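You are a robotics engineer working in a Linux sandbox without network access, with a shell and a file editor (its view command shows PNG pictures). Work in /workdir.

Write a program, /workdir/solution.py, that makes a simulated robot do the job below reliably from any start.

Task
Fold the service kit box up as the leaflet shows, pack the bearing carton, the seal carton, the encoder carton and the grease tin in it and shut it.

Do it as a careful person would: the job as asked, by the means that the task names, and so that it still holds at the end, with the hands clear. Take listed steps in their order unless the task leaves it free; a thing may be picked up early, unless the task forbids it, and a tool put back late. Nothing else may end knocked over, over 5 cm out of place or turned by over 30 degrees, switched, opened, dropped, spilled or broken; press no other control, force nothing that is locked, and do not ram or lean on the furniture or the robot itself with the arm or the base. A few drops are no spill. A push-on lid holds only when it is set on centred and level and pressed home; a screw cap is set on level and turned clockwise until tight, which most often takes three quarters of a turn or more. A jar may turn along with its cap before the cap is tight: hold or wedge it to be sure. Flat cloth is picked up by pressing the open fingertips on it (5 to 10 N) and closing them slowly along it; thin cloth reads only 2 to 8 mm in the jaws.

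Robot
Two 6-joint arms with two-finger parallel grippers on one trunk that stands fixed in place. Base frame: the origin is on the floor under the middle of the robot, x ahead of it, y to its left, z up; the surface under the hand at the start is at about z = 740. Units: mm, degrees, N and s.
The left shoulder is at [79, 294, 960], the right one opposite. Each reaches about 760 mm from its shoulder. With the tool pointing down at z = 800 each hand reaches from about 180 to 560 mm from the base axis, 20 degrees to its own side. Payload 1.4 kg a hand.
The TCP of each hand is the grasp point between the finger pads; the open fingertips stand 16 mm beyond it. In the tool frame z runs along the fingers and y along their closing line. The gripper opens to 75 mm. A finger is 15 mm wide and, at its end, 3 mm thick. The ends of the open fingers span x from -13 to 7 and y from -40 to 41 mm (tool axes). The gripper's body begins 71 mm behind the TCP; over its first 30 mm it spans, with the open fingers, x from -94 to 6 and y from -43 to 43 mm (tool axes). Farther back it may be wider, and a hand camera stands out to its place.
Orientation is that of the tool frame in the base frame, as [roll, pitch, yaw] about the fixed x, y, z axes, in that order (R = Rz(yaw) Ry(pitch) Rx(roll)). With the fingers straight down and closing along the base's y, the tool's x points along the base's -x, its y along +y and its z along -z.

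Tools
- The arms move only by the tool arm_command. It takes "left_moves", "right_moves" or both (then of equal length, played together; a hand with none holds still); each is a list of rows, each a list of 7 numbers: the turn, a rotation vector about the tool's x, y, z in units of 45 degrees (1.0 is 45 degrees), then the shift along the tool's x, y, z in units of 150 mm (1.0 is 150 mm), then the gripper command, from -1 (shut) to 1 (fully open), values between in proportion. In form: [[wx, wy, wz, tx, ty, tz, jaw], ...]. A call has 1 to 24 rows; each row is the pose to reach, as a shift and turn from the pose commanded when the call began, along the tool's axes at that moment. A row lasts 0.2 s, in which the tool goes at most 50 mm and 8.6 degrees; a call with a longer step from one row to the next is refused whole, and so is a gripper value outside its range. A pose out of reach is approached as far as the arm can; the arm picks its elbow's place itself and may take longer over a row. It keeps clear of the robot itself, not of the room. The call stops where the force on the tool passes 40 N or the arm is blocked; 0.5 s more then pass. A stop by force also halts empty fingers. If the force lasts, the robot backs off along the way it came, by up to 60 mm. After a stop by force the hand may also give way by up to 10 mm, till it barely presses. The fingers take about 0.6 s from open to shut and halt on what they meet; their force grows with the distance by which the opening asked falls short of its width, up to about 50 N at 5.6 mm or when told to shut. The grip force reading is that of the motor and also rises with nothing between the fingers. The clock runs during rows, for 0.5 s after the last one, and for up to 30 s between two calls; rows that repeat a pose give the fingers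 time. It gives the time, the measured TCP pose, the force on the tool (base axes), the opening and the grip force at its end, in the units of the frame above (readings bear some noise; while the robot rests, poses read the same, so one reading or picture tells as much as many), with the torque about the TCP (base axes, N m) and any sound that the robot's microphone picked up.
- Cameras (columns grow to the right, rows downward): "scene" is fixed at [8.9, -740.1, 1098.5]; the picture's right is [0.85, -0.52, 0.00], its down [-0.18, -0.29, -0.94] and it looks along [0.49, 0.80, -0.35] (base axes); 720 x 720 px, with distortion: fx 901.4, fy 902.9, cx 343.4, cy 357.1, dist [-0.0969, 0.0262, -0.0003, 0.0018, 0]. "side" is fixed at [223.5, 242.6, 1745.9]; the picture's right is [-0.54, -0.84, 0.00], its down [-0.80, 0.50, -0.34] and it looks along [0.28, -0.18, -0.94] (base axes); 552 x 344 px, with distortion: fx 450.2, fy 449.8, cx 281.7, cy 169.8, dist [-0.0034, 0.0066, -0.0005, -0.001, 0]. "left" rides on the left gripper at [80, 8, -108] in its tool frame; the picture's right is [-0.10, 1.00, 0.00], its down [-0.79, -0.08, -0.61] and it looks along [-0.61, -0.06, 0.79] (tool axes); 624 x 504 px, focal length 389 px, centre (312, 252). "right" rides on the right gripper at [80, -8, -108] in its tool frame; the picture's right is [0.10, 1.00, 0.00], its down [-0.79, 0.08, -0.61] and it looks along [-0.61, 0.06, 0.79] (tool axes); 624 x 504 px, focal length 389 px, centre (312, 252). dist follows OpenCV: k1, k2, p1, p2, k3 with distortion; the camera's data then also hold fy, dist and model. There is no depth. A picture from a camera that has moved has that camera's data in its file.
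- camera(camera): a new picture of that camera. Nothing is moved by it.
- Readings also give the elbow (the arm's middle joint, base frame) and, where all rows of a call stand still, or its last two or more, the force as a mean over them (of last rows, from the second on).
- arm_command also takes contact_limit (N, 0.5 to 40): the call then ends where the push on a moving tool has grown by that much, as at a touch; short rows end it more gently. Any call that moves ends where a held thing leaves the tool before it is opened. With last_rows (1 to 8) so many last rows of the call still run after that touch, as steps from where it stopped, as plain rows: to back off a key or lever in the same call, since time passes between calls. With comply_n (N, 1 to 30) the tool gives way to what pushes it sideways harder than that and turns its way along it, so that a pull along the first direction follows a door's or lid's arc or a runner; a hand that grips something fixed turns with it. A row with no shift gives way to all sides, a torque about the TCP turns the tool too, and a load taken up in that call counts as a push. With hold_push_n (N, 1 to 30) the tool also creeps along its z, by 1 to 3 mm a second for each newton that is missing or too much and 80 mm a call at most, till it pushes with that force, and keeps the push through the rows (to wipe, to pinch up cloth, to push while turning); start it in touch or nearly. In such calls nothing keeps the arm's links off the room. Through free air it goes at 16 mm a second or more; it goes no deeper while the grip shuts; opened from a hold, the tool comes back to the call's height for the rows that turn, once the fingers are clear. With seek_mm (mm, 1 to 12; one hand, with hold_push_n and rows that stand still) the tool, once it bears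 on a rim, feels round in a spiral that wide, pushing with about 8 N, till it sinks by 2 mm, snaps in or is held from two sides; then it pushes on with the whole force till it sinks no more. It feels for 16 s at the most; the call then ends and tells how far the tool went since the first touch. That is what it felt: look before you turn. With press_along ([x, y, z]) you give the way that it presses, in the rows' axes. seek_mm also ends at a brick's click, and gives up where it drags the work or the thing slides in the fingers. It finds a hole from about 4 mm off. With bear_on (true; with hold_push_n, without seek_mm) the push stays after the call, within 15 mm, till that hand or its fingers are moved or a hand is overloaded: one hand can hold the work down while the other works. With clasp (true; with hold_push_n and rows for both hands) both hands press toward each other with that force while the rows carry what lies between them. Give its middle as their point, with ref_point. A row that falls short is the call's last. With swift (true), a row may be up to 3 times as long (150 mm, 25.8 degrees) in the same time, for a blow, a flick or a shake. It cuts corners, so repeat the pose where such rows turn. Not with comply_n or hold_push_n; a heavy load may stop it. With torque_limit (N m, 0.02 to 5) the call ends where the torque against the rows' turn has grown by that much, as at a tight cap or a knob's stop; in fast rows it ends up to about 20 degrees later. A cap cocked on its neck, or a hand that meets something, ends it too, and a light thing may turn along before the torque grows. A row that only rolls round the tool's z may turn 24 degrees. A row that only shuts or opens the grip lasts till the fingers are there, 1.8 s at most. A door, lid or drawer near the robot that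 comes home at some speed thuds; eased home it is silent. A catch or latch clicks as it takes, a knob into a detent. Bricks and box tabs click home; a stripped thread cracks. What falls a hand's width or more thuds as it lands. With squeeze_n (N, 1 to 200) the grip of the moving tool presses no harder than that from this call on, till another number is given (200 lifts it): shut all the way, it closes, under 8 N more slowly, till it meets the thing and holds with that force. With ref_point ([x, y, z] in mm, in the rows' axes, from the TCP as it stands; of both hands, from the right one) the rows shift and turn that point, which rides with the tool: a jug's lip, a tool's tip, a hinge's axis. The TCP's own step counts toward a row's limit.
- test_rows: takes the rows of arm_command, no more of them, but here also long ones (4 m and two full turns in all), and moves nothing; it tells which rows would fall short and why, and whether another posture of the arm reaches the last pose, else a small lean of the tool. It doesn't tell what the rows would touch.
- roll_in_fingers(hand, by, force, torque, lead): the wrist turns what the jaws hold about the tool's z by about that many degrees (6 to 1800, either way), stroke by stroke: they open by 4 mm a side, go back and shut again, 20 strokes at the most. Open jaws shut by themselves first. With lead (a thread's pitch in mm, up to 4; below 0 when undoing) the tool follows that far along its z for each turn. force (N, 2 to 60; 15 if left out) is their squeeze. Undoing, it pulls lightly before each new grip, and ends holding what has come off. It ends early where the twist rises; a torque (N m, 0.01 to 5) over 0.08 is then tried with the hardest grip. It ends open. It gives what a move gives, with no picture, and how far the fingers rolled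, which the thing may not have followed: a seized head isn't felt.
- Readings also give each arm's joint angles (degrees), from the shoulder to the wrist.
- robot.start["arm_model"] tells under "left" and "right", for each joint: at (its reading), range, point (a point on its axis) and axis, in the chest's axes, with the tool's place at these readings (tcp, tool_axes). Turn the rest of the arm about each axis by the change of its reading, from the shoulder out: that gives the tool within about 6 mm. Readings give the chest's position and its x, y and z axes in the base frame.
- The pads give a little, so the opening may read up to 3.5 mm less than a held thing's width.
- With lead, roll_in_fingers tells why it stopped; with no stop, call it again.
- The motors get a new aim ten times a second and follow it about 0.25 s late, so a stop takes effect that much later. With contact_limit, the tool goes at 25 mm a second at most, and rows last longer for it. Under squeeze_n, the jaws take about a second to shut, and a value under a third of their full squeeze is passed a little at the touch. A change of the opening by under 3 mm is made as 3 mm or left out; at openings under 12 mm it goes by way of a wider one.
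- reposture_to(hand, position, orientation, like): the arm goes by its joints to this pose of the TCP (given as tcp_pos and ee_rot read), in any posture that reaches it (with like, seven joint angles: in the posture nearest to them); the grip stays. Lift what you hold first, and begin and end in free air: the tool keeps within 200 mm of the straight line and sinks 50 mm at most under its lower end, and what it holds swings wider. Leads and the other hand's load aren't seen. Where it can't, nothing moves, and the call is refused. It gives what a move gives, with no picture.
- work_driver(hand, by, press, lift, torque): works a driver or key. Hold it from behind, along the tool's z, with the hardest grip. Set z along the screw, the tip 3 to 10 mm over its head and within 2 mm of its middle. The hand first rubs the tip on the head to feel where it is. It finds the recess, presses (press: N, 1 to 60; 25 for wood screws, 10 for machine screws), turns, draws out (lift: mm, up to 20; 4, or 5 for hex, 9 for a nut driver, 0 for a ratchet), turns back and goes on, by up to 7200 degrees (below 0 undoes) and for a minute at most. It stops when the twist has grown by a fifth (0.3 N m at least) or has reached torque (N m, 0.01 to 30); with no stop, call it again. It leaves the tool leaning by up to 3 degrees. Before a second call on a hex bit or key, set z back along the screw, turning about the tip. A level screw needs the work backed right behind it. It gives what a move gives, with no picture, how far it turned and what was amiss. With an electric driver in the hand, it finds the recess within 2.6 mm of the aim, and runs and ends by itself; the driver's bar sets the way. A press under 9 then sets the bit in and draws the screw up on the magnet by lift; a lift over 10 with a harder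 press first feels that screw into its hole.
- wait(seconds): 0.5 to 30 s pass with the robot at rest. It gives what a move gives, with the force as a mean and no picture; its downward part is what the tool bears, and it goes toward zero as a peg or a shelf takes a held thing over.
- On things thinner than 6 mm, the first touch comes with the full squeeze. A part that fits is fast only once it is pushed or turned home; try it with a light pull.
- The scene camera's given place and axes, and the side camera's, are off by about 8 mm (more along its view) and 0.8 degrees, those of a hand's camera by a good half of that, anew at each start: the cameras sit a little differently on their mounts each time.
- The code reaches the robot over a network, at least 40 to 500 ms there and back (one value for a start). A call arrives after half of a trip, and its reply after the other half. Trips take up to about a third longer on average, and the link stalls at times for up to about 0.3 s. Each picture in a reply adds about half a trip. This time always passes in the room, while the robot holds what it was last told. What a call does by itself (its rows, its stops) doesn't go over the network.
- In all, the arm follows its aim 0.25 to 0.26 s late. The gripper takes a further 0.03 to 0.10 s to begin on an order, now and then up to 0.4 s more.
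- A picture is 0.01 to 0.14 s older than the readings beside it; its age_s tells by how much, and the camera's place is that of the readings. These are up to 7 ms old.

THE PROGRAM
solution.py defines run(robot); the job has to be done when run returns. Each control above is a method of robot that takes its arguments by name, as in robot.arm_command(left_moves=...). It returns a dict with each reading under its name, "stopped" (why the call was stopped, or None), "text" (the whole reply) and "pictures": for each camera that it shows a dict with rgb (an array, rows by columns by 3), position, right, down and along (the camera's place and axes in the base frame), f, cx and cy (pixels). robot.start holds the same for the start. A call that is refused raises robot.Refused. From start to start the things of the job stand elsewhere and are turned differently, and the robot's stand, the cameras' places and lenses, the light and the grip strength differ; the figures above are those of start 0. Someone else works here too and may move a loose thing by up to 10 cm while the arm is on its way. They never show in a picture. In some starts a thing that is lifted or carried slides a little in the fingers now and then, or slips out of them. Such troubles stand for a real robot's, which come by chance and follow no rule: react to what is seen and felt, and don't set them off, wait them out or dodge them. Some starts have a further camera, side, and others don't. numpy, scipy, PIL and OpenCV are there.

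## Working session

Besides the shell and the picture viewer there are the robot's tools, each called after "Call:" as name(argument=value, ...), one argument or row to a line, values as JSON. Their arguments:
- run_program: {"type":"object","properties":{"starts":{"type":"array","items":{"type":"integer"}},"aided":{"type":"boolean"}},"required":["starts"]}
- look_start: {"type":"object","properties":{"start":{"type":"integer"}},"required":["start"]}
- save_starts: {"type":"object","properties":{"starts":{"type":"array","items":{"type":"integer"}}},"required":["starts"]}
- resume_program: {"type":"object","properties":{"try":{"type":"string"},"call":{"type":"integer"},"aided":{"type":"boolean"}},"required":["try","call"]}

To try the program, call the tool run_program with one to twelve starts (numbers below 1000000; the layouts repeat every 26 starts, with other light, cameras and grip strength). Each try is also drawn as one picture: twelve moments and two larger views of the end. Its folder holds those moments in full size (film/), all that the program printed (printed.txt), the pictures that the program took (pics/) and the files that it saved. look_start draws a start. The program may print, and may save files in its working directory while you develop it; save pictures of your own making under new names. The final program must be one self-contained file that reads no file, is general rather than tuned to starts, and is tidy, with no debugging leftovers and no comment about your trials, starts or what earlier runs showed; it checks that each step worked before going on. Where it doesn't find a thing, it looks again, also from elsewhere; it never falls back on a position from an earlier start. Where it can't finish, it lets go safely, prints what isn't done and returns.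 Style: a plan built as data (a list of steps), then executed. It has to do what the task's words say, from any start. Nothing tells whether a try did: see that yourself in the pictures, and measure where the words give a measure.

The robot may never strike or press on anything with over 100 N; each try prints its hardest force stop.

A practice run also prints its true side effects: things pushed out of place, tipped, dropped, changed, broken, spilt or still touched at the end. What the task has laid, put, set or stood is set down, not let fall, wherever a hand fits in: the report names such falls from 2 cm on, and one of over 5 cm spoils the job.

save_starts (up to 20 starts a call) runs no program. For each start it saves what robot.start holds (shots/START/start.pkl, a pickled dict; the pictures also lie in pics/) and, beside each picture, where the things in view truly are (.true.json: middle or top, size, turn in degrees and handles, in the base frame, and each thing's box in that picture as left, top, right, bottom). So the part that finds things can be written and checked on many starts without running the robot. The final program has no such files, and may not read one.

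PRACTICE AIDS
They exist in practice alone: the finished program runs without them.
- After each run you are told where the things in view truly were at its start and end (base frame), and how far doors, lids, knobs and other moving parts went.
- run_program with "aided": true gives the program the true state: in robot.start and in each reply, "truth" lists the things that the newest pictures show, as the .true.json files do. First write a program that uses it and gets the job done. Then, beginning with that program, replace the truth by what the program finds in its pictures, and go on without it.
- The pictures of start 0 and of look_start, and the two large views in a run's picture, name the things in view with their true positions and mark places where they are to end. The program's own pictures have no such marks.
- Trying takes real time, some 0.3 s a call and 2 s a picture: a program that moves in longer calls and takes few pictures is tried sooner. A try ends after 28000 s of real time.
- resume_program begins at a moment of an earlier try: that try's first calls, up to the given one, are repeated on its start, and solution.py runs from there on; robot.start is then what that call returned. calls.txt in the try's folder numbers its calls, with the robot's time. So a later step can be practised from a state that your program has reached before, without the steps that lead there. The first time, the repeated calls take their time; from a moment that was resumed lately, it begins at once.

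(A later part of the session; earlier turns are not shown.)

```bash
cd /workdir/dev; cat p7e_pack.py p7f_main.py x3.py dbg.py; cat ../tmp/full.txt
```

```text
# ------------------------------------------------------------------ packing

CELLS = {"bearing carton": (-40, -33), "seal carton": (40, -29), "encoder carton": (-39, 33), "grease tin": (42, 36)}
CARRY_LEANS = (-20, 0, 15, 30, 40, 48)
PAD = vec(-1, 0, 9)


def rake(job, name):
    """Draw a thing nearer that the jaws cannot get round: the shut fingers lie over its far edge."""
    thing, ways = job.things[name], []
    for hand, lean, spin, beyond in product(HANDS, range(40, 69, 3), (0, -45, 45, -75, 75), (4, 9, 14)):
        toward = heading(ARM_BASE[hand] - thing.centre)
        inward = rot(EZ, toward) @ EX
        behind = Goal(thing.centre + 3 * EZ - (thing.half[0] + beyond) * inward, tool_axes(toward, lean) @ rot(EZ, spin), 0)
        drawn = behind.shifted(100 * inward, force=-2 * EZ)
        ways.append(Way(hand, [behind.shifted(30 * EZ), behind, drawn, drawn.slack().shifted(50 * EZ)], lean / 15 - beyond / 10))
    way = job.plan(ways, job.box, [name])[0]
    job.note("rake", way.hand, way.cost, way.goals[1].axes[:, 2], way.goals[1].point)
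    job.make_room(way)
    job.travel(way.hand, way.goals[0])
    shift, (_, behind, drawn, lifted) = job.aim(way.hand, way.goals[0]), way.goals
    job.move(way.hand, behind.shifted(shift, force=drawn.force), drawn.shifted(shift), step=10)
    job.note("raked", job.arms[way.hand].at(), job.arms[way.hand].load)
    job.move(way.hand, lifted)
    job.rest(way.hand)


class Pack(Step):
    """Put a thing down in its corner of the box."""

    def done(self, job):
        """It lies in the box, clear of where the wings and the flap will come."""
        if self.name not in job.things:
            return False
        thing = job.things[self.name]
        points = corners((-1, 1), (-1, 1), [0]) * thing.half * (0.8 if "tin" in self.name else 1) @ thing.axes.T + thing.centre
        return bool((np.abs((points - job.box.at(0, 4)) @ job.box.axes)[:, :2] < (83, 72)).all())

    def creases(self):
        return {}

    def progress(self, job):
        return 0.0

    def spoilt(self, job):
        return not self.done(job)

    def prepare(self, job):
        job.find(self.name)
        for _ in range(3):
            far = min(np.linalg.norm((job.things[self.name].centre - base) * LEVEL) for base in ARM_BASE.values()) > 620
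            if not far or any(w.cost < 5 for w in rank(job.body, self.pickers(job), job.blocks([self.name]), job.edge)):
                break
            rake(job, self.name)
            job.find(self.name)

    def outcome(self, box):
        return box

    @staticmethod
    def astride(foot, facing, lean, jaw):
        """The middle of the pads over a place, and the fingertips just clear of it."""
        axes = tool_axes(facing, lean)
        return Goal(foot + (3.5 + (axes @ (PAD - tip_point(lean)))[2]) * EZ, axes, jaw, PAD)

    def grasp(self, thing, turn, lean):
        return self.astride(thing.centre - thing.half[2] * EZ, heading(thing.axes[:, 0]) + turn, lean, OPEN)

    def pickers(self, job):
        thing, ways, round_ = job.things[self.name], [], "tin" in self.name
        for turn, lean, hand in product(range(0, 360, 15), CARRY_LEANS, HANDS):
            width, askew = 2 * thing.half[int((turn + 45) % 180 < 90)], 0 if round_ else abs(wrap(4 * turn)) / 4
            if width < 55 and askew < 20:
                down = self.grasp(thing, turn, lean)
                ways.append(Way(hand, [down.shifted(85 * EZ), down], abs(lean - 5) / 60 + askew / 10, (turn, lean, width)))
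        return ways

    def workers(self, job, box):
        ways = []
        for facing, lean, hand in product(range(0, 360, 90), CARRY_LEANS, HANDS):
            down = self.astride(box.at(*CELLS[self.name]), box.yaw + facing, lean, 60)
            ways.append(Way(hand, [down.shifted(85 * EZ), down], 0.5 * ("encoder" in self.name and facing % 180 > 0), (facing, lean)))
        return ways

    def choose(self, job, box):
        picks, places = job.plan(self.pickers(job), box, [self.name]), job.plan(self.workers(job, box), box, CELLS)
        tilt = lambda a, b: abs(a.detail[1] - b.detail[1])
        pairs = [(a, b) for a, b in product(picks, places) if a.hand == b.hand and tilt(a, b) <= 20]
        if not pairs:
            raise Trouble("it cannot be both taken and set down")
        pick, place = min(pairs, key=lambda pair: pair[0].cost + pair[1].cost + tilt(*pair) / 8)
        return replace(pick, cost=0.0), place

    def act(self, job, pick, place):
        hand, arm, (turn, lean, width), cell = pick.hand, job.arms[pick.hand], pick.detail, CELLS[self.name]
        before = job.things[self.name]
        job.travel(hand, pick.goals[0])
        if not job.spot(self.name, job.look(hand), before.centre, 60):
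            raise Trouble("it is not where it was")
        thing = job.things[self.name]
        turned = wrap(2 * (heading(thing.axes[:, 0]) - heading(before.axes[:, 0]))) / 2
        if thing.half[0] - thing.half[1] < 3:
            turned, width = wrap(4 * turned) / 4, 2 * thing.half[0]
        if np.linalg.norm(thing.centre - before.centre) > 25 or abs(turned) > 20:
            raise Trouble("it has moved")
        down = self.grasp(replace(thing, axes=before.axes), turn + turned, lean)
        down = down.shifted(job.aim(hand, down.shifted(24 * EZ)))
        job.move(hand, down, step=15)
        job.move(hand, replace(down, jaw=0), hold=3, squeeze_n=20)
        job.note("  gripped", arm.width, width, arm.at(down.offset).round(), arm.load.round(1))
        if abs(arm.width - width) > 9:
            raise Trouble("the fingers did not close on it")
        job.held[hand] = self.name
        job.move(hand, down.shifted(85 * EZ, jaw=0), carrying=True)
        job.travel(hand, replace(place.goals[0], jaw=0))
        job.look(hand)
        facing, leaning = place.detail
        down = self.astride(job.box.at(*cell, 25 * sind(abs(lean - leaning))), job.box.yaw + facing, leaning, 0)
        down = down.shifted(job.aim(hand, down.shifted(60 * EZ)))
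        job.move(hand, down.shifted(10 * EZ), replace(down, force=-5 * EZ), step=15, carrying=True)
        job.note("  set", arm.width, (arm.at(down.offset) - job.box.at(*cell, 4)).round(), arm.load.round(1))
        job.held[hand] = None
        job.move(hand, replace(down, jaw=width + 12), hold=2)
        job.move(hand, down.shifted(85 * EZ, jaw=width + 12))
        if not job.spot(self.name, job.look(hand), down.point, 90):
            raise Trouble("it is not seen in the box")
        job.note("  at", ((job.things[self.name].centre - job.box.at(0, 0)) @ job.box.axes).round())


# ----------------------------------------------------------------- the plan

ATTEMPTS = 12  # at one step
SETBACKS = 6  # attempts in a row that gain nothing


def make_plan(job):
    """The steps in the leaflet's order, but that the lid's wings and flap are creased while it lies flat.
    If no side is in easy reach, one of these comes first: the blank is then slid by it."""
    near, far = "-+" if cosd(job.box.yaw) > 0 else "+-"
    sides = [[Pinch(name, 35, STARTED), Fold(name, 66, 55)] for name in ("side" + near, "side" + far)]
    rims = [[Pinch(name, 35, STARTED), Fold(name, *angles)]
            for name, angles in (("wing" + far, (87, 83, 172)), ("wing" + near, (87, 83, 172)), ("flap", (68, 60, 130)))]
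    ease = {steps[0].name: sum(effort(job, step, job.box)[0] for step in steps) for steps in sides + rims}
    easiest = lambda steps: ease[steps[0].name]
    sides.sort(key=easiest)
    plan = list(min(rims, key=easiest)) if easiest(sides[0]) > 2 * GOOD_ENOUGH else []
    plan += sides[0] + sides[1] + [Press(steps[0].name, 89, 85) for steps in sides]
    plan += [Twist(f"{end} ear{mark}", 91, 80) for end in ("front", "back") for mark in (near, far)]
    plan += [Curl("top", 25, 21), Hoist("front", 28, 18), Roll("inner", 100, 90)]
    plan += sum(rims, []) + [Peel("back", 15, 11), Raise("back", 35, 27)]
    return plan + [Pack(name) for name in CELLS] + [Shut("lid", 90)]


def attempt(job, steps):
    """Try the first of the steps once."""
    step, before = steps[0], steps[0].progress(job)
    job.whim = 0.8 * max(step.setbacks - 1, 0)
    for hand in HANDS:
        job.body.align(hand)
    try:
        step.prepare(job)
        step.act(job, *arrange(job, steps, step.comfort + 3 * bool(step.tries) * (step.setbacks != 3)))
    finally:
        step.tries += 1
        step.setbacks = step.setbacks + 1 if step.progress(job) < before + 3 else 0


def carry_out(job, plan):
    """Do the steps in their order, and go back to one whose work has come undone. Returns those that are left undone."""
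    k, troubles = 0, 0
    while k < len(plan) and troubles <= SETBACKS:
        step = plan[k]
        try:
            if troubles:
                job.review(step.creases())
                k = next((j for j in range(k) if plan[j].spoilt(job)), k)
            if plan[k].done(job):
                k, troubles = k + 1, 0
                job.ck()
            elif plan[k].tries < ATTEMPTS and plan[k].setbacks < SETBACKS:
                attempt(job, plan[k:])
                troubles = 0
            else:
                break
        except Trouble as trouble:
            print(f"{step}: {trouble}")
            job.note("TROUBLE", step, trouble)
            job.let_go()
            troubles += 1
    return plan[k:]


TRUE={'side-':'left side','side+':'right side','front ear-':'left front ear','front ear+':'right front ear','back ear-':'left back ear','back ear+':'right back ear','front':'front wall','top':'wall top','inner':'inner wall','back':'back wall','lid':'lid','wing-':'left lid wing','wing+':'right lid wing','flap':'lid flap'}
SHORT={n:''.join(w[0] for w in n.split())+(n[-1] if n[-1] in '+-' else n[1]) for n in TRUE}
import time,copy
HELP=False; DEEP=False
def defl(a): return '%.0fmm %.0f°'%(np.linalg.norm(a.commanded[0]-a.read_tcp),np.linalg.norm(turn_of(a.commanded[1].T@a.read_axes)))
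def plain(v):
    if isinstance(v,(Goal,Block)): return ('$',type(v).__name__,dict(v.__dict__))
    return {k:plain(x) for k,x in v.items()} if isinstance(v,dict) else copy.deepcopy(v)
def unplain(v):
    if isinstance(v,tuple) and len(v)==3 and isinstance(v[0],str) and v[0]=='$': return globals()[v[1]](**v[2])
    return {k:unplain(x) for k,x in v.items()} if isinstance(v,dict) else copy.deepcopy(v)
def state(j): return plain({'arms':{h:a.__dict__ for h,a in j.arms.items()},'belief':{k:v for k,v in j.belief.__dict__.items() if k!='body'},'job':{k:v for k,v in j.__dict__.items() if k not in('body','arms','belief','spy','t0','plan_')}})
def set_state(j,d):
    d=unplain(d); j.__dict__.update(d['job']); j.belief.__dict__.update(d['belief'])
    for h,a in j.arms.items(): a.__dict__.update(d['arms'][h])
class Aided(Job):
    def __init__(s,spy):
        if not {'left','right'}<=set(spy.start.get('pictures') or {}): spy.start=pickle.load(open('/workdir/shots/17/start.pkl','rb'))
        super().__init__(spy); s.spy=spy; s.t0=time.time()
    def compare(s):
        T=s.spy.T; b=s.box
        if '' not in T: return 'box %.0f,%.0f,%.1f '%(*b.centre,b.yaw)+' '.join('%s=%.0f'%(SHORT[n],b.angles[n]) for n in TRUE if b.angles[n]>1.5)
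        t=T['']; out='box %.0f,%.0f,%.0f d(%.0f,%.0f,%.1f) '%(*b.centre,b.yaw,*(b.centre-t['centre'][:2]),wrap(2*(b.yaw-t['yaw']))/2)
        for n in TRUE:
            v=T.get(TRUE[n],{'now':0})['now']
            if max(v,b.angles[n])>1.5: out+='%s=%.0f%s '%(SHORT[n],v,'(%+.0f)'%(b.angles[n]-v) if abs(b.angles[n]-v)>2.5 else '')
        return out
    def survey(s):
        views=super().survey(); T=s.spy.T
        s.spy.say('survey',s.compare(),'edge',s.edge,[agreement(v,s.box) for v in views],[(n[0],None if b is None else (b.centre-T[n]['centre'] if n in T else b.centre)[:2].round().tolist()) for n,b in s.things.items()],{h:a.error.round(1).tolist() for h,a in s.arms.items()},'t=%.0f/%.0f'%(s.body.reply['time'],time.time()-s.t0)); s.ck()
    def look(s,*cams,**kw):
        d,n,t=state(s),s.spy.n,time.process_time(); tips={h:(a.at()-s.box.at(0,0))@s.box.axes for h,a in s.arms.items()}; views=None
        try:
            views=super().look(*cams,**kw); return views
        finally:
            pickle.dump((d,cams,kw,dict(s.spy.T),s.spy.n),open(f'look_{n}.pkl','wb'))
            jump=[((s.arms[h].at()-s.box.at(0,0))@s.box.axes-tips[h]).round().astype(int).tolist() for h in cams if h in HANDS]
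            s.spy.say('look',''.join(c[0] for c in cams),','.join(SHORT[n] for n in named(kw.get('folds') or {})),jump,'LOST' if views is None else [agreement(v,s.box) for v in views],s.compare(),'t=%.0f/%.0f/%.1f'%(s.body.reply['time'],time.time()-s.t0,time.process_time()-t))
            if HELP and '' in s.spy.T:
                for n in TRUE:
                    v=s.spy.T.get(TRUE[n],{'now':0})['now']
                    if abs(v-s.box.angles[n])>6: s.belief.assume([FOLD[n]],v,1.0); s.spy.say('HELPED',n)
    def note(s,tag,*a):
        if len(a)==2 and isinstance(a[1],Crease):
            h,c=a; m=s.arms[h]; o=s.arms[other(h)]; R=m.pose()[1]; f=lambda off:'(%.0f,%.0f)'%((m.at(off)-c.point)@c.out,(m.at(off)-c.point)@c.up)
            s.spy.say('  ',tag,'out',f(c.outer_tip(m.width)),'in',f(c.inner_tip(m.width)),'ph%.0f'%math.degrees(math.atan2(R[:,2]@c.out,-R[:,2]@c.up)),'w%.0f S%.0f'%(m.width,m.grip),m.load.round().astype(int).tolist(),defl(m),'|',o.load.round().astype(int).tolist(),s.spy.angles())
            if DEEP:
                dq=inverse(h,*m.commanded)-m.q; pl,sp,tcp,_=chain(h,m.q); J=np.hstack([np.cross(sp,tcp-pl)/1000,sp]); W=-np.r_[m.load,s.body.reply[h+'_wrist_torque']]
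                s.spy.say('      dq',dq.round(1).tolist(),'Kdq',(np.radians(dq)*JOINT_STIFFNESS).round(2).tolist(),'tau',(J@W).round(2).tolist())
        else: s.spy.say(tag,*a)
    def ck(s): pickle.dump((state(s),s.spy.T),open(f'ck_{s.spy.n}.pkl','wb')); s.spy.say('CHECKPOINT',s.spy.n)
    def back(s,run,n):
        d,s.spy.T=pickle.load(open(f'/workdir/runs/{run}/ck_{n}.pkl','rb')); set_state(s,d); s.spy.n=n
def from_step(job,name,count=99,attempts=1):
    global ATTEMPTS, effort
    ATTEMPTS=attempts; keep=effort; effort=lambda *a:(0,None); plan=make_plan(job); effort=keep
    job.spy.say('LEFT',[str(s) for s in carry_out(job,plan[[str(s) for s in plan].index(name):][:count])])


# ---- development aids
import pickle, os, glob
class Spy:
    """Wraps the robot: counts calls, keeps the truth, logs."""
    def __init__(s, robot):
        s.r=robot; s.start=robot.start; s.Refused=robot.Refused; s.n=0; s.T={}; s.log=[]; s.take(robot.start); s.f=open('trace.txt','w')
    def take(s, r):
        new={t['name'].replace('service kit box','').strip():t for t in r.get('truth') or []}
        s.T.update(new)
        if '' in s.T:
            b=s.T['']; R=rot(EZ,b['yaw']); loc=lambda p:(np.array(p)-b['centre'])@R
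            for child,parent,k,sg,h in (('lid','back wall',1,1,81.6),('wall top','front wall',1,-1,81.6)):
                if child in new and parent not in new:
                    p=loc(new[child]['pivot']); s.T[parent]={'now':math.degrees(math.atan2(p[2],sg*p[k]-h))}
    def __getattr__(s, name):
        def call(**kw):
            r=getattr(s.r,name)(**kw); s.n+=1; s.take(r)
            s.log.append((s.n,name,{k:v for k,v in r.items() if k!='pictures'},{c:{k:v for k,v in p.items() if k!='rgb'} for c,p in (r.get('pictures') or {}).items()}))
            for x in r['text'].split('\n'):
                if 'reach' in x or 'heard' in x or 'leant' in x or x.startswith('stopped'): s.say('   !',x[:150])
            return r
        return call
    def say(s,*a):
        print(s.n,*a,file=s.f); s.f.flush()
    def ang(s,*names): return '/'.join('%.0f'%s.T[x]['now'] if x in s.T else '?' for x in names)
    def box(s):
        t=s.T['']; return vec(t['centre'][0],t['centre'][1],743),t['yaw']
    def angles(s):
        if '' not in s.T: return ''
        t=s.T['']; return ' '.join(f"{''.join(w[0] for w in k.split())}={v['now']:.0f}" for k,v in s.T.items() if 'now' in v and abs(v['now'])>1.5)+" @%.0f,%.0f,%.0f"%(*t['centre'][:2],t['yaw'])
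    def dump(s): pickle.dump(s.log,open('log.pkl','wb'))
job.survey()
job.spy.say('LEFT',[str(s) for s in carry_out(job,make_plan(job))])
```

```bash
cd /workdir/dev; cat p5_belief.py p5b_find.py p3_box.py
```

```text
# ------------------------------------------------------------------ belief
# One Kalman filter holds the errors of the arms and cameras, the box's place and its folds.

BLOCK = {"left": np.s_[0:18], "right": np.s_[18:36], "scene": np.s_[36:42], "side": np.s_[42:48],
         "blur": np.s_[48:54], "place": np.s_[54:57], "folds": np.s_[57:57 + len(PANELS)]}
FOLD = {name: 57 + k for k, name in enumerate(PANELS)}
ARM_DOUBT = vec(1, 1.5, 1.5, 2.5, 2.5, 2, 6, 6, 5, 0.7, 0.9, 0.4, 3.5, 3.5, 4.5, 0.4, 0.4, 0.4)
CAMERA_DOUBT = vec(6, 6, 9, 0.6, 0.6, 0.6)
PICTURE_DOUBT = vec(0.3, 0.3, 0.3, 0.1, 0.1, 0.1)
DRIFT = vec(0.05, 0.08, 0.08, 0.15, 0.15, 0.1)  # what the error model leaves out, for 30 degrees that a joint has gone
FINGER_APEX = np.array([[4.1, -39.5, TIP], [4.1, 39.5, TIP]])


def carried_by():
    """For each pair of panels, whether the first turns with the second's crease."""
    names = list(PANELS)
    table = np.zeros((len(names), len(names)))
    for k, name in enumerate(names):
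        while name != "floor":
            table[k, names.index(name)] = 1
            name = PANELS[name].parent
    return table


CARRIED_BY = carried_by()


def family(*names):
    """Panels and all that hang on them."""
    return [n for n, row in zip(PANELS, CARRIED_BY) if row[np.isin(list(PANELS), names)].any()]


def named(folds):
    """The creases in a table of ranges. Those that share a key are folded alike."""
    return [str(name) for key in folds for name in np.ravel(key)]


def edges_of(names):
    return np.isin(list(PANELS), names)[EDGE_PANEL]


class Belief:
    def __init__(self, body):
        self.body, self.casts, self.mounts, self.seen_at, self.fast = body, {}, {}, {}, ()
        self.x = np.zeros(BLOCK["folds"].stop)
        self.cov = np.diag(np.r_[ARM_DOUBT, ARM_DOUBT, CAMERA_DOUBT, CAMERA_DOUBT, PICTURE_DOUBT,
                                 30, 30, 10, np.full(len(PANELS), 0.2)] ** 2)
        for h, arm in body.arms.items():
            c = Camera.of(body.robot.start["pictures"][h])
            self.mounts[h] = arm.read_axes.T @ (c.position - arm.read_tcp), arm.read_axes.T @ c.axes
            self.seen_at[h] = arm.q

    @property
    def box(self):
        return self.box_of(self.x)

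    @staticmethod
    def box_of(x):
        return Box(x[54:56].copy(), x[56], dict(zip(PANELS, x[BLOCK["folds"]])))

    def assume(self, index, value, doubt):
        self.x[index] = value
        self.cov[index, :] = self.cov[:, index] = 0
        index = np.arange(len(self.x))[index]
        self.cov[index, index] = np.square(doubt)

    def expect_place(self, box, doubt):
        self.assume(BLOCK["place"], (*box.centre, box.yaw), (doubt, doubt, doubt / 3))

    def loosen(self, index, doubt):
        index = np.arange(len(self.x))[index]
        self.cov[index, index] += np.square(doubt)

    def view(self, name, picture=None):
        view = View(name, picture or self.body.picture(name), self.casts)
        if name in HANDS:
            place, axes = self.mounts[name]
            tool = view.given.axes @ axes.T
            view.q = inverse(name, view.given.position - tool @ place, tool)
            way = np.sqrt(np.abs(view.q - self.seen_at[name]) / 30)
            self.loosen(BLOCK[name], np.r_[way * DRIFT, np.zeros(12)])
            self.seen_at[name] = view.q
            if self.body.arms[name].width > OPEN - 1:
                self.learn_mount(view)
        view.camera = self.camera(view, self.x)
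        return view

    def camera(self, view, x):
        error, camera = x[BLOCK[view.name]], view.given
        if view.name in HANDS:
            (tcp, tool), (place, axes) = true_pose(view.name, view.q, error), self.mounts[view.name]
            camera = replace(camera, position=tcp + tool @ place, axes=tool @ axes)
        return camera.moved(error[-6:])

    def learn_mount(self, view):
        """Place a hand's camera by where it sees the open fingertips."""
        place, axes = self.mounts[view.name]
        camera = replace(view.given, position=place, axes=axes)
        found = fingertips(view, camera.project(FINGER_APEX))
        if found is None:
            return
        mount = np.arange(len(self.x))[BLOCK[view.name]][-6:]
        tips = lambda change: camera.moved(change).project(FINGER_APEX).ravel()
        slope = np.zeros((4, len(self.x)))
        slope[:, mount] = np.transpose([tips(self.x[mount] + e) - tips(self.x[mount]) for e in np.eye(6)])
        gain = self.cov @ slope.T @ np.linalg.inv(slope @ self.cov @ slope.T + 1.5 ** 2 * np.eye(4))
        self.x = self.x + gain @ (found.ravel() - tips(self.x[mount]))
        self.cov = self.cov - gain @ slope @ self.cov

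    def slopes(self, view, x, panels, places, normals):
        """Pixels of points on the box, and how they move along their normals with the state."""
        box, steady = self.box_of(x), self.camera(view, x)
        camera, points = steady.moved(x[BLOCK["blur"]]), placed(box, panels, places)
        pixels = camera.project(points)
        local = np.column_stack([normals * camera.focal, -(normals * (pixels - camera.centre)).sum(1)])
        pull = local @ camera.axes.T / np.maximum(camera.depth(points), 10)[:, None]
        about = lambda centre: np.radians(np.cross(points - centre, pull))
        by_camera = -np.hstack([pull, about(camera.position)])
        slope = np.zeros((len(points), len(x)))
        for k in range(len(x))[BLOCK[view.name]]:
            other = self.camera(view, x + 0.01 * (np.arange(len(x)) == k))
            slope[:, k] = by_camera @ np.r_[other.position - steady.position, turn_of(other.axes @ steady.axes.T)] / 0.01
        slope[:, BLOCK["blur"]] = np.hstack([by_camera[:, :3] @ camera.axes, by_camera[:, 3:] @ camera.axes])
        slope[:, BLOCK["place"]] = np.column_stack([pull[:, :2], about(box.at(0, 0))[:, 2]])
        for k, (name, (r, t)) in enumerate(list(box.frames().items())[1:]):
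            slope[:, FOLD[name]] = about(r @ PANELS[name].pivot + t) @ r @ PANELS[name].axis * CARRIED_BY[panels, k]
        return pixels, slope

    def fit(self, view, reaches=(24, 16, 10, 6, 4, 3), without=(), seeming=None):
        """Draw the model onto a picture's edges, beginning where the box seems to lie if that is given."""
        self.assume(BLOCK["blur"], 0, PICTURE_DOUBT)
        prior, x = np.linalg.inv(self.cov), self.x.copy()
        information, chosen = prior, ~edges_of(without)
        for reach in (8,) * bool(seeming) + reaches:
            view.camera = self.camera(view, x).moved(x[BLOCK["blur"]])
            panels, places, found, normals = outline(view, seeming) if seeming else match_outline(view, self.box_of(x), reach, chosen)
            if len(found) < 8:
                break
            for _ in range(2):
                pixels, slope = self.slopes(view, x, panels, places, normals)
                miss, scale = ((pixels - found) * normals).sum(1), max(0.7, reach / 4)
                weight = 1 / (scale ** 2 + (0 * miss if seeming else miss ** 2)) / 4
                information = prior + slope.T @ (slope * weight[:, None])
                x = x - np.linalg.solve(information, slope.T @ (weight * miss) + prior @ (x - self.x))
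            seeming = None
        self.x, self.cov = x, np.linalg.inv(information)
        view.camera = self.camera(view, x).moved(x[BLOCK["blur"]])

    def seeming_place(self, views, span, turn):
        """Where in the neighbourhood of its last place the box's shape fits the card in the pictures best."""
        box, sights = self.box, [(view, view.evidence("card")) for view in views]
        for span, turn, cell, step in ((span, turn, 5, 4), (15, 4, 2, 1)):
            centre, yaw, _ = locate(sights, box.solids(), box.centre, box.yaw + np.arange(-turn, turn + 1, step), span, cell)
            box = replace(box, centre=centre, yaw=yaw)
        return box

    def refresh(self, views):
        for view in views:
            view.camera = self.camera(view, self.x)
        for hand, arm in self.body.arms.items():
            arm.error = self.x[BLOCK[hand]][:12].copy()

    def misfit(self, views):
        """The share of the model's outline that the pictures speak against."""
        right, wrong = np.sum([agreement(view, self.box) for view in views], 0)
        return wrong / (right + wrong + 15)

    def search(self, views, places, span, turn):
        """Find the box anew around one of several places. Returns the misfit."""
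        x, cov, results = self.x, self.cov, []
        for place in places:
            self.x, self.cov = x.copy(), cov.copy()
            self.expect_place(place, 25)
            self.refresh(views)
            self.expect_place(self.seeming_place(views, span, turn), 25)
            for view in views:
                self.refresh([view])
                self.fit(view, (16, 10, 6, 4, 3), seeming=self.seeming_place([view], 110, 8))
            self.refresh(views)
            results.append((self.misfit(views), self.x, self.cov))
        misfit, self.x, self.cov = min(results, key=lambda result: result[0])
        self.refresh(views)
        return misfit

    def scan(self, views, folds):
        """Try each crease's angles through its range, and take those that explain the pictures best."""
        names, counts = named(folds), [np.size(key) for key in folds]
        trials = [np.repeat(t, counts) for t in product(*(np.arange(low, high + 1.0, 2.5 * len(folds)) for low, high in folds.values()))]
        boxes = [self.box.folded(dict(zip(names, trial))) for trial in trials]
        best = trials[np.argmax(sum(likeness(view, boxes, edges_of(family(*names))) for view in views))]
        self.assume([FOLD[name] for name in names], best, 2.0 * len(folds))

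    def recheck(self, views, names):
        """See whether any of the creases has been unfolded."""
        for name in names:
            angles = self.box.angles[name] - np.r_[0, np.arange(30, self.box.angles[name] + 12, 10)]
            scores = sum(likeness(view, [self.box.folded({name: a}) for a in angles], edges_of(family(name))) for view in views)
            if scores.max() > scores[0] + 40:
                self.assume([FOLD[name]], angles[scores.argmax()], 6.0)

    def follow(self, views, folds, moved):
        """Bring the belief up to date with new pictures. Returns the misfit."""
        self.loosen(BLOCK["place"], (moved, moved, moved / 3))
        self.loosen(BLOCK["folds"], 0.3 * (self.x[BLOCK["folds"]] > 5) * ~np.isin(list(PANELS), self.fast))
        if folds:
            for view in views:
                self.fit(view, without=family(*named(folds)))
            self.refresh(views)
            self.scan(views, folds)
        for view in views:
            self.fit(view, (8, 5, 3) if folds else (24, 16, 10, 6, 4, 3))
        self.refresh(views)
        return self.misfit(views)


# ------------------------------------------------- the rest of the table top

SIZES = {"encoder carton": vec(62, 46, 19), "grease tin": vec(46, 46, 18), "seal carton": vec(50, 46, 16), "bearing carton": vec(44, 44, 17)}
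LEAFLET_WIDTH, LEAFLET_LENGTH, LEAFLET_LEAN = 420.0, 297.0, 30.0


def table_edge(views):
    """The x at which the table begins."""
    xs, ys = np.arange(120.0, 480, 2), np.arange(-480.0, 481, 8)
    table, grey = (sum(view.from_above(view.kinds[kind], xs, ys).sum(1) for view in views) for kind in ("table", "grey"))
    return xs[np.cumsum(table / (table + grey + 1) - 0.35).argmin()]


def find_leaflet(views, edge):
    """The leaflet's foot is where white begins beyond the table's colour."""
    across = (-LEAFLET_WIDTH / 2, LEAFLET_WIDTH / 2)
    solids = [(1, corners([0], across, (0, 60)) @ rot(EY, LEAFLET_LEAN).T), (-1, corners((-30, 0), across, [0]))]
    sights = [(view, (view.kinds["grey"] & view.bright) * 1.0 - view.kinds["table"]) for view in views]
    centre, yaw, _ = locate(sights, solids, vec(edge + 330, 0), np.arange(-36.0, 37, 3), 260, 5)
    axes = rot(EZ, yaw) @ rot(EY, LEAFLET_LEAN)
    return Block(vec(*centre, TABLE) + axes @ vec(60, 0, LEAFLET_LENGTH / 2), axes, vec(64, LEAFLET_WIDTH / 2 + 6, LEAFLET_LENGTH / 2))


def thing_evidence(view, name):
    """A thing's colour, with the label and the glare that lie within it. The table speaks against it."""
    coloured = cv2.morphologyEx(view.kinds[name].astype(np.uint8), cv2.MORPH_OPEN, np.ones((2, 2)))
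    for contour in cv2.findContours(coloured, cv2.RETR_EXTERNAL, cv2.CHAIN_APPROX_SIMPLE)[0]:
        cv2.fillConvexPoly(coloured, cv2.convexHull(contour), 1)
    return np.where(view.kinds["table"] & ~view.bright, -1.0, coloured)


def find_thing(views, name, near, span, level):
    """A carton or the tin that lies on a level, by its colour and shape. None if it is not seen."""
    half, round_ = SIZES[name] / 2, "tin" in name
    rim = [(cosd(a), sind(a), z) for a in range(0, 360, 15) for z in (1.5, 2)]
    solid = (rim if round_ else corners((-1, 1), (-1, 1), (0, 2))) * half + (level - TABLE) * EZ
    around = lambda yaw, turn, step: yaw + np.arange(-turn, turn + 1.0, step) if not round_ else [0.0]
    sights = [(view, view.kinds[name]) for view in views]
    centre, _, _ = locate(sights, [(-0.3, solid * (2, 2, 1)), (1, solid)], near[:2], around(0, 90, 30), span, 4)
    best, found = 0.0, None
    for view in views:
        evidence = thing_evidence(view, name)
        if view.from_above(evidence > 0, *(c + np.arange(-50.0, 51, 4) for c in centre)).sum() > 25:
            place, yaw, _ = locate([(view, evidence)], [(1, solid)], centre, around(0, 90, 6), 36, 2)
            place, yaw, share = locate([(view, evidence)], [(1, solid)], place, around(yaw, 6, 1.5), 5, 0.7)
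            sharpness = view.camera.focal[0] / np.linalg.norm(view.camera.position - vec(*place, TABLE))
            if share > 0.25 and share ** 2 * sharpness > best:
                best, found = share ** 2 * sharpness, Block(vec(*place, level + half[2]), rot(EZ, yaw), half)
    return found


# ---------------------------------------------------------- the box's shape
# Box frame: origin in the middle of the floor, u across, v toward the lid.

TABLE, CARD = 740.0, 3.0
HALF_U, HALF_V, WALL = 91.5, 81.6, 53.0
EAR_V, ROLL_V, LID_V, FLAP_V, WING_U = 78.2, 141.5, 134.6, 287.4, 87.0


@dataclass
class Panel:
    parent: str
    pivot: np.ndarray
    axis: np.ndarray
    outline: np.ndarray


def make_panels():
    def panel(parent, pivot, axis, outline):
        points = np.array([(*p, 0) for p in outline], float)
        if np.cross(points, np.roll(points, -1, 0))[:, 2].sum() < 0:
            points = points[::-1]
        return Panel(parent, vec(*pivot, 0), np.asarray(axis, float), points)

    def both_halves(half):
        return half + [(-u, v) for u, v in reversed(half)]

    panels = {
        "floor": panel("", (0, 0), EX, both_halves([(HALF_U, -HALF_V), (HALF_U, HALF_V)])),
        "front": panel("floor", (0, -HALF_V), -EX, both_halves([(HALF_U, -HALF_V), (HALF_U, -LID_V)])),
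        "top": panel("front", (0, -LID_V), -EX, both_halves([(89, -LID_V), (89, -ROLL_V)])),
        "inner": panel("top", (0, -ROLL_V), -EX, both_halves(
            [(89, -ROLL_V), (86.5, -192.2), (68, -192.2), (66, -195), (36, -195), (34, -192.2)])),
        "back": panel("floor", (0, HALF_V), EX, both_halves([(HALF_U, HALF_V), (HALF_U, LID_V)])),
        "lid": panel("back", (0, LID_V), EX, both_halves([(WING_U, LID_V), (WING_U, FLAP_V)])),
        "flap": panel("lid", (0, FLAP_V), EX, both_halves([(82, FLAP_V), (70, 331.8)])),
    }
    ear = [(94, EAR_V), (142.6, EAR_V), (142.6, 118.7), (132.6, 139), (94, 139)]
    wing = [(WING_U, 140.5), (102.5, 148), (119, 167.2), (130.8, 192), (130.8, 264.5), (WING_U, 282)]
    for s, mark in ((1, "+"), (-1, "-")):
        side = [(HALF_U, -EAR_V), (HALF_U + WALL, -EAR_V), (HALF_U + WALL, EAR_V), (HALF_U, EAR_V)]
        panels["side" + mark] = panel("floor", (s * HALF_U, 0), -s * EY, [(s * u, v) for u, v in side])
        panels["wing" + mark] = panel("lid", (s * WING_U, 0), -s * EY, [(s * u, v) for u, v in wing])
        for t, end in ((-1, "front"), (1, "back")):
            panels[f"{end} ear{mark}"] = panel("side" + mark, (0, t * EAR_V), t * EX, [(s * u, t * v) for u, v in ear])
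    return panels


PANELS = make_panels()


def edge_samples(spacing=5.0):
    """Points along the panels' edges: panel index, place, direction."""
    rows = []
    for k, p in enumerate(PANELS.values()):
        for a, b in zip(p.outline, np.roll(p.outline, -1, 0)):
            count = int(np.linalg.norm(b - a) / spacing)
            rows += [(k, a + (b - a) * (i + 0.5) / count, unit(b - a)) for i in range(count)]
    return [np.array(column) for column in zip(*rows)]


def blank_map():
    """The panel that each cell of the flat blank belongs to, four cells to the millimetre."""
    cells = np.full((2800, 2800), 255, np.uint8)
    for k, p in enumerate(PANELS.values()):
        cv2.fillPoly(cells, [(4 * p.outline[:, 1::-1] + 1400).round().astype(np.int32)], k)
    return cells


EDGE_PANEL, EDGE_PLACE, EDGE_ALONG = edge_samples()
BLANK_MAP = blank_map()


@dataclass
class Box:
    """Where the box lies and how far each crease is folded."""
    centre: np.ndarray
    yaw: float
    angles: dict = field(default_factory=lambda: dict.fromkeys(PANELS, 0.0))

    @property
    def axes(self):
        return rot(EZ, self.yaw)

    def at(self, u, v, height=0.0):
        """A place given from the floor's upper face."""
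        return vec(*self.centre, TABLE + CARD) + self.axes @ vec(u, v, height)

    def folded(self, angles):
        return replace(self, angles={**self.angles, **angles})

    def toward(self, other, share):
        return replace(self, centre=self.centre + (other.centre - self.centre) * share, yaw=self.yaw + (other.yaw - self.yaw) * share)

    def distance(self, other):
        """About how far its ends have to go."""
        return np.linalg.norm(other.centre - self.centre) + 3 * abs(wrap(other.yaw - self.yaw))

    def holds(self, point):
        return bool((np.abs((point - self.at(0, 0)) @ self.axes)[:2] < (HALF_U - 12, HALF_V - 12)).all())

    def outline(self):
        """Points along the edges of all panels."""
        return np.concatenate([EDGE_PLACE[EDGE_PANEL == k][::3] @ r.T + t for k, (r, t) in enumerate(list(self.frames().values())[1:])])

    def frames(self):
        out = {"": (self.axes, vec(*self.centre, TABLE + CARD / 2))}
        for name, p in PANELS.items():
            (r, t), own = out[p.parent], rot(p.axis, self.angles[name])
            out[name] = r @ own, t + r @ (p.pivot - own @ p.pivot)
        return out

    def on(self, name, u, v, height=0.0):
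        """Where a point of the flat blank has gone with its panel."""
        r, t = self.frames()[name]
        return r @ vec(u, v, height) + t

    def solids(self):
        """The corners of each panel, given from the box's foot."""
        frames = replace(self, centre=np.zeros(2), yaw=0.0).frames()
        return [(1, (np.vstack([p.outline - CARD / 2 * EZ, p.outline + CARD / 2 * EZ]) @ frames[n][0].T + frames[n][1] - TABLE * EZ))
                for n, p in PANELS.items()]

    def first_hit(self, origin, rays):
        """After how many of its lengths each ray meets the card."""
        nearest = np.full(rays.shape[:-1], np.inf)
        for k, (r, t) in enumerate(list(self.frames().values())[1:]):
            start, ahead = (origin - t) @ r, rays @ r
            for level in (-CARD / 2, CARD / 2):
                far = (level - start[2]) / (ahead[..., 2] + 1e-9)
                cell = np.clip(4 * (start[:2] + far[..., None] * ahead[..., :2]) + 1400.5, 0, 2799).astype(int)
                nearest = np.where((BLANK_MAP[cell[..., 0], cell[..., 1]] == k) & (far > 0), np.minimum(nearest, far), nearest)
        return nearest
```

```bash
cd /workdir/dev; cat p2_robot.py p6_plan.py
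```

```text
# ------------------------------------------------------------------ motion

OPEN, TIP = 75.0, 16.0
WORK_MIDDLE = vec(400, 0, 750)
MOST_GIVE = 102.0  # an arm that trails its command by much more counts as blocked


def true_pose(hand, q, error):
    """The TCP's pose, given the errors of the six readings and of the arm's mount."""
    tcp, axes = forward(hand, q + error[:6])
    tilt = turned_by(error[9:12])
    return (tcp - WORK_MIDDLE) @ tilt.T + WORK_MIDDLE + error[6:9], tilt @ axes


class Trouble(Exception):
    """A step did not go as planned."""


@dataclass
class Goal:
    """A point of the tool, where it is to be, and the force it is to exert there."""
    point: np.ndarray
    axes: np.ndarray
    jaw: float
    offset: np.ndarray = field(default_factory=lambda: vec(0, 0, TIP))
    force: np.ndarray = field(default_factory=lambda: np.zeros(3))
    moment: np.ndarray = field(default_factory=lambda: np.zeros(3))

    @property
    def tcp(self):
        return self.point - apply(self.axes, self.offset)

    @classmethod
    def stack(cls, goals):
        return cls(*(np.array([getattr(g, f.name) for g in goals], float) for f in fields(cls)))

    def slack(self, **changes):
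        return replace(self, force=0 * self.force, moment=0 * self.moment, **changes)

    def shifted(self, by, **changes):
        return replace(self, point=self.point + by, **changes)

    def toward(self, other, share):
        mix = lambda a, b: a + (b - a) * share
        offset = mix(self.offset, other.offset)
        axes = self.axes @ turned_by(turn_of(self.axes.T @ other.axes) * share)
        return Goal(mix(self.point, other.point), axes, mix(self.jaw, other.jaw), offset,
                    mix(self.force, other.force), mix(self.moment, other.moment))


class Arm:
    """One arm: what it was last told, what it reads, and how far the readings are off."""

    def __init__(self, name, reply):
        self.name = name
        self.error = np.zeros(12)
        self.read(reply)
        self.commanded = (self.read_tcp, self.read_axes)
        self.jaw = min(self.width, OPEN)
        self.settle()

    def read(self, reply):
        get = lambda key: np.array(reply[f"{self.name}_{key}"], float)
        self.read_tcp = get("tcp_pos")
        self.read_axes = Rotation.from_euler("xyz", get("ee_rot"), degrees=True).as_matrix()
        self.q = inverse(self.name, self.read_tcp, self.read_axes)
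        self.width, self.grip = float(get("grip_width")), float(get("finger_force"))
        self.load, self.torque = get("ft_force"), get("wrist_torque")

    def has_let_up(self):
        """Whether its load shows that the arm no longer aims where it was told. It does so after a stop, and when jaws open from a hold."""
        turns, _ = yielding(self.name, self.q, self.read_tcp, -self.load, -self.torque)
        borne, told = forward(self.name, self.q + turns)[0] - self.read_tcp, self.commanded[0] - self.read_tcp
        return np.linalg.norm(told) > 35 and borne @ told < 0.3 * told @ told

    def pose(self):
        return true_pose(self.name, self.q, self.error)

    def at(self, offset=(0, 0, TIP)):
        tcp, axes = self.pose()
        return tcp + axes @ np.asarray(offset, float)

    def settle(self):
        """Take the commanded pose as the start of the next path."""
        tcp, axes = true_pose(self.name, inverse(self.name, *self.commanded), self.error)
        self.goal = Goal(tcp + TIP * axes[:, 2], axes, self.jaw)

    def demands(self, goal):
        """The joint readings at a goal, how much farther the joints are sent for its force, and the way that this asks of the TCP."""
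        back = turned_by(-self.error[9:])
        tcp, point = ((p - WORK_MIDDLE - self.error[6:9]) @ back.T + WORK_MIDDLE for p in (goal.tcp, goal.point))
        q = inverse(self.name, tcp, back @ goal.axes)
        turns, give = yielding(self.name, q, point, goal.force, goal.moment)
        return q - self.error[:6], turns * (MOST_GIVE / np.maximum(give, MOST_GIVE))[..., None], give

    def joints_for(self, goal):
        return sum(self.demands(goal)[:2])


class Body:
    """Both arms and the cameras."""

    def __init__(self, robot):
        self.robot = robot
        self.reply = robot.start
        self.arms = {h: Arm(h, robot.start) for h in HANDS}
        self.sounds = []

    def picture(self, camera):
        return self.robot.camera(camera=camera)["pictures"][camera]

    def align(self, hand):
        """Give a hand its commanded pose outright, so that its next rows begin from a known one."""
        arm = self.arms[hand]
        position, axes = arm.commanded
        with suppress(self.robot.Refused):
            self.reply = self.robot.reposture_to(hand=hand, position=position.tolist(), like=list(self.reply[f"{hand}_joint angles"]),
                                                 orientation=Rotation.from_matrix(axes).as_euler("xyz", degrees=True).tolist())
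            arm.read(self.reply)

    def paced(self, stops, step, turn):
        """Rows through the stops, given as (joint angles, jaw) per hand, none of them too long."""
        rows = {h: [(inverse(h, *self.arms[h].commanded), self.arms[h].jaw)] for h in stops}
        for k in range(max(map(len, stops.values()))):
            legs = {h: (rows[h][-1], s[min(k, len(s) - 1)]) for h, s in stops.items()}
            count = 1
            for h, ((a, _), (b, _)) in legs.items():
                tcp, axes = forward(h, np.clip(np.linspace(a, b, 21), JOINT_LOW, JOINT_HIGH))
                turns = turn_of(axes[:-1].transpose(0, 2, 1) @ axes[1:])
                count = max(count, math.ceil(20 * np.linalg.norm(np.diff(tcp, axis=0), axis=1).max() / step),
                            math.ceil(20 * np.linalg.norm(turns, axis=1).max() / turn))
            for h, ((a, jaw_a), (b, jaw_b)) in legs.items():
                rows[h] += zip(np.linspace(a, b, count + 1)[1:], np.linspace(jaw_a, jaw_b, count + 1)[1:])
        return {h: r[1:] for h, r in rows.items()}

    def play(self, stops, step=45.0, turn=8.0, carrying=False, **options):
        """Run the hands through their stops together. True if they got to the end."""
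        while all(stops.values()):
            rows, moves, last = self.paced(stops, step, turn), {}, {}
            for h, r in rows.items():
                tcp0, axes0 = self.arms[h].commanded
                moves[f"{h}_moves"] = []
                for q, jaw in r[:24]:
                    tcp, axes = forward(h, np.clip(q, JOINT_LOW, JOINT_HIGH))
                    row = [*turn_of(axes0.T @ axes) / 45, *axes0.T @ (tcp - tcp0) / 150,
                           np.clip(2 * jaw / OPEN - 1, -1, 1)]
                    moves[f"{h}_moves"].append([float(x) for x in row])
                    last[h] = (tcp, axes), jaw
            self.reply = reply = self.robot.arm_command(**moves, **options)
            self.sounds += re.findall(r"click|thud|crack", "".join(re.findall(r"heard:.*", reply["text"])))
            short = [h for h in rows if f"{h} hand out of reach" in reply["text"]]
            for h, arm in self.arms.items():
                arm.read(reply)
                if h in rows:
                    arm.commanded, arm.jaw = last[h]
                if reply["stopped"] and h in rows or h in short or arm.has_let_up():
                    self.robot.say("   ! let up", h, (arm.commanded[0] - arm.read_tcp).round(), arm.load.round())
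                    arm.commanded = (arm.read_tcp, arm.read_axes)
            for h in short * (not reply["stopped"]):
                self.align(h)
            slipped = re.search(r"row (\d+).*held thing left", reply["stopped"] or "")
            if short or reply["stopped"] and (carrying or not slipped):
                for h in rows:
                    self.arms[h].settle()
                return False
            done = min(int(slipped[1]), len(r) - 1) if slipped else 24
            stops = {h: r[done:] for h, r in rows.items()}
        return True

    def follow(self, paths, step=30.0, turn=6.0, hold=0, **options):
        """Move the hands through their goals together, on straight lines."""
        stops = {h: [] for h in paths}
        for k in range(max(map(len, paths.values()))):
            legs = {h: (self.arms[h].goal, p[min(k, len(p) - 1)]) for h, p in paths.items()}
            count = 1
            for h, (a, b) in legs.items():
                (p0, r0), (p1, r1) = (forward(h, self.arms[h].joints_for(g)) for g in (a, b))
                count = max(count, math.ceil(np.linalg.norm(p1 - p0) / step),
                            math.ceil(np.linalg.norm(turn_of(r0.T @ r1)) / turn))
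            for h, (a, b) in legs.items():
                goals = [a.toward(b, (i + 1) / count) for i in range(count)]
                stops[h] += [(self.arms[h].joints_for(g), g.jaw) for g in goals]
                self.arms[h].goal = b
        return self.play({h: s + s[-1:] * hold for h, s in stops.items()}, 48.0, 8.4, **options)

    def move(self, hand, *goals, **options):
        return self.follow({hand: goals}, **options)


# ---------------------------------------------------------------- planning

@dataclass
class Block:
    """Something in the room that the arms keep clear of."""
    centre: np.ndarray
    axes: np.ndarray
    half: np.ndarray

    def gaps(self, points):
        beyond = np.maximum(np.abs((points - self.centre) @ self.axes) - self.half, 0)
        return np.sqrt((beyond * beyond).sum(-1))


def panel_blocks(box, without=()):
    blocks = []
    for name, (r, t) in list(box.frames().items())[1:]:
        low, high = PANELS[name].outline.min(0), PANELS[name].outline.max(0)
        if name not in without:
            blocks.append(Block(r @ (low + high) / 2 + t, r, (high - low + CARD * EZ) / 2))
    return blocks


@dataclass
class Way:
    """One way for a hand to do its part: the poses it passes, and how unwelcome the way is."""
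    hand: str
    goals: list
    cost: float = 0.0
    detail: object = None
    balls: np.ndarray = None


def unease(gap, scale=8.0):
    """Small where there is room to spare, and prohibitive where there is none."""
    return np.exp(-np.maximum(gap, 0) / scale) * 3 + (gap < 0) * (10 - gap)


PROHIBITIVE = 10.0
REST = {"left": vec(5, 8, 88, 80, 0, 0), "right": vec(-5, 8, 88, 80, 0, 0)}


def other(hand):
    return HANDS[1 - HANDS.index(hand)]


def self_unease(told):
    return unease(trunk_gap(told) - 6) + unease(ball_gaps(told, told, HAND, UPPER) - 10)


def room_unease(points, blocks, part=BEYOND_TIPS):
    points, radii = points[..., part, :], RADII[part]
    gaps = points[..., 2] - TABLE
    for block in blocks:
        gaps = np.minimum(gaps, block.gaps(points))
    return unease((gaps - radii).min(-1) - 2, 5.0)


def off_table(points, edge):
    """Whether a fingertip that is to bear on the table is beyond its edge."""
    return ((points[..., TIPS, 2] < TABLE + 8) & (points[..., TIPS, 0] < edge + 4)).any((-1, -2))


def strain(arm, goals):
    """How near the joints come to their ends, the arm to being blocked and the wrist to giving way, over a row of goals."""
    slack, turns, give = arm.demands(goals)
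    room = np.minimum(joint_room(slack + turns), joint_room(slack)).min(-1)
    overload = np.maximum(np.radians(np.abs(turns)) * JOINT_STIFFNESS - WRIST_TORQUE, 0)[..., 3:].max((-1, -2))
    return unease(room - 3, 6.0) + unease(1.22 * MOST_GIVE - give.max(-1), 20.0) + overload, slack + turns


def stacked(ways):
    return Goal.stack([Goal.stack(w.goals) for w in ways])


def rank(body, ways, blocks, edge, most=300):
    """The ways that are in reach and clear of everything, the best first."""
    ranked = []
    for hand in HANDS:
        own = [w for w in ways if w.hand == hand]
        if not own:
            continue
        goals = stacked(own)
        cost, told = strain(body.arms[hand], goals)
        cost += [w.cost for w in own]
        keep = np.array([k for k in np.argsort(cost)[:2 * most] if cost[k] < PROHIBITIVE], int)
        if len(keep):
            points = [balls(hand, q[keep], goals.jaw[keep]) for q in (told, inverse(hand, goals.tcp, goals.axes))]
            cost = cost[keep] + self_unease(points[0]).max(1) + room_unease(points[1], blocks).max(1)
            cost += PROHIBITIVE * off_table(points[1], edge)
            ranked += [replace(own[k], cost=c, balls=np.concatenate([p, q]))
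                       for k, c, p, q in zip(keep, cost, *points) if c < PROHIBITIVE]
    return sorted(ranked, key=lambda w: w.cost)[:most]


def strain_elsewhere(arm, ways, box, places):
    """The least strain on an arm if the box, and its ways with it, lay at each of the places (x, y, yaw)."""
    own = [w for w in ways if w.hand == arm.name]
    own = own[::len(own) // 60 | 1]
    goals, costs = stacked(own), []
    for part in np.array_split(places, len(places) // 60 + 1):
        turn = rot(EZ, part[:, 2] - box.yaw)[:, None, None]
        point = apply(turn, goals.point - vec(*box.centre, 0)) + (part * (1, 1, 0))[:, None, None]
        moved = Goal(point, turn @ goals.axes, goals.jaw, goals.offset, apply(turn, goals.force), apply(turn, goals.moment))
        costs.append((strain(arm, moved)[0] + [w.cost for w in own]).min(1))
    return np.concatenate(costs)


def best_pair(workers, helpers, extra):
    """The two ways, one for each hand, that go together best."""
    best, lowest = None, np.inf
    for worker in workers:
        costs = np.array([worker.cost + w.cost + extra(worker, w) if w.hand != worker.hand else np.inf for w in helpers])
        able = np.nonzero(costs < min(lowest, PROHIBITIVE))[0]
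        if len(able):
            theirs = np.array([helpers[k].balls for k in able])
            gaps = np.min([ball_gaps(own, theirs, OUTERMOST, OUTERMOST) for own in worker.balls], (0, 2))
            costs = costs[able] + unease(gaps - 10, 12.0)
            if costs.min() < min(lowest, PROHIBITIVE):
                helper, lowest = helpers[able[costs.argmin()]], costs.min()
                best = replace(worker, cost=lowest - helper.cost), helper
    if best is None:
        raise Trouble("the two hands do not both get there")
    return best


def route(body, hand, end, jaw, blocks):
    """Joint angles to pass on a clear way to `end`, or None."""
    arm, idle = body.arms[hand], body.arms[other(hand)]
    start, chance = inverse(hand, *arm.commanded), np.random.default_rng(0)
    still = balls(idle.name, np.array([idle.q, inverse(idle.name, *idle.commanded)]), vec(idle.jaw, idle.jaw))

    def trouble(q):
        told, true = balls(hand, q, jaw), balls(hand, q + arm.error[:6], jaw) + arm.error[6:9]
        crowding = unease(ball_gaps(told[..., None, :, :], still, OUTERMOST, OUTERMOST).min(-1) - 12)
        return self_unease(told) + crowding + room_unease(true, blocks, np.s_[:])

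    def excess(q):
        """Only near its ends may the way be as tight as they are."""
        allowed = 1.5
        for tight, pose in zip(trouble(np.array([start, end])), (start, end)):
            near = np.linalg.norm(forward(hand, q)[0] - forward(hand, pose)[0], axis=-1) < 25
            allowed = np.maximum(allowed, (tight + 0.5) * near)
        return trouble(q) - allowed

    raised = lambda q, by: q + by * vec(0, -1, 0.1, 0.9, 0, 0)
    tries = [[(start, end)], [(raised(start, a), raised(end, b)) for a, b in product((6, 12, 20, 30), repeat=2)]]
    for spread in (8, 12, 25, 40):
        tries.append([tuple(raised(q, 14) + chance.normal(0, spread, 6) * (0.7, 0.5, 0.6, 0.8, 0.7, 1) for q in (start, end))
                      for _ in range(30)])
    for vias in tries:
        corners = np.clip([(start, *via, end) for via in vias], JOINT_LOW + 1, JOINT_HIGH - 1)
        worst = excess(np.linspace(corners[:, :-1], corners[:, 1:], 12, axis=2)).max((1, 2))
        length = np.abs(np.diff(corners, axis=1)).max(2).sum(1)
        for k in np.argsort(worst + length / 60):
            if worst[k] <= 0 and excess(np.linspace(corners[k, :-1], corners[k, 1:], 60, axis=1)).max() <= 0.3:
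                return [q for q, before in zip(corners[k, 1:], corners[k]) if np.abs(q - before).max() > 0.1] or [end]
    return None
```

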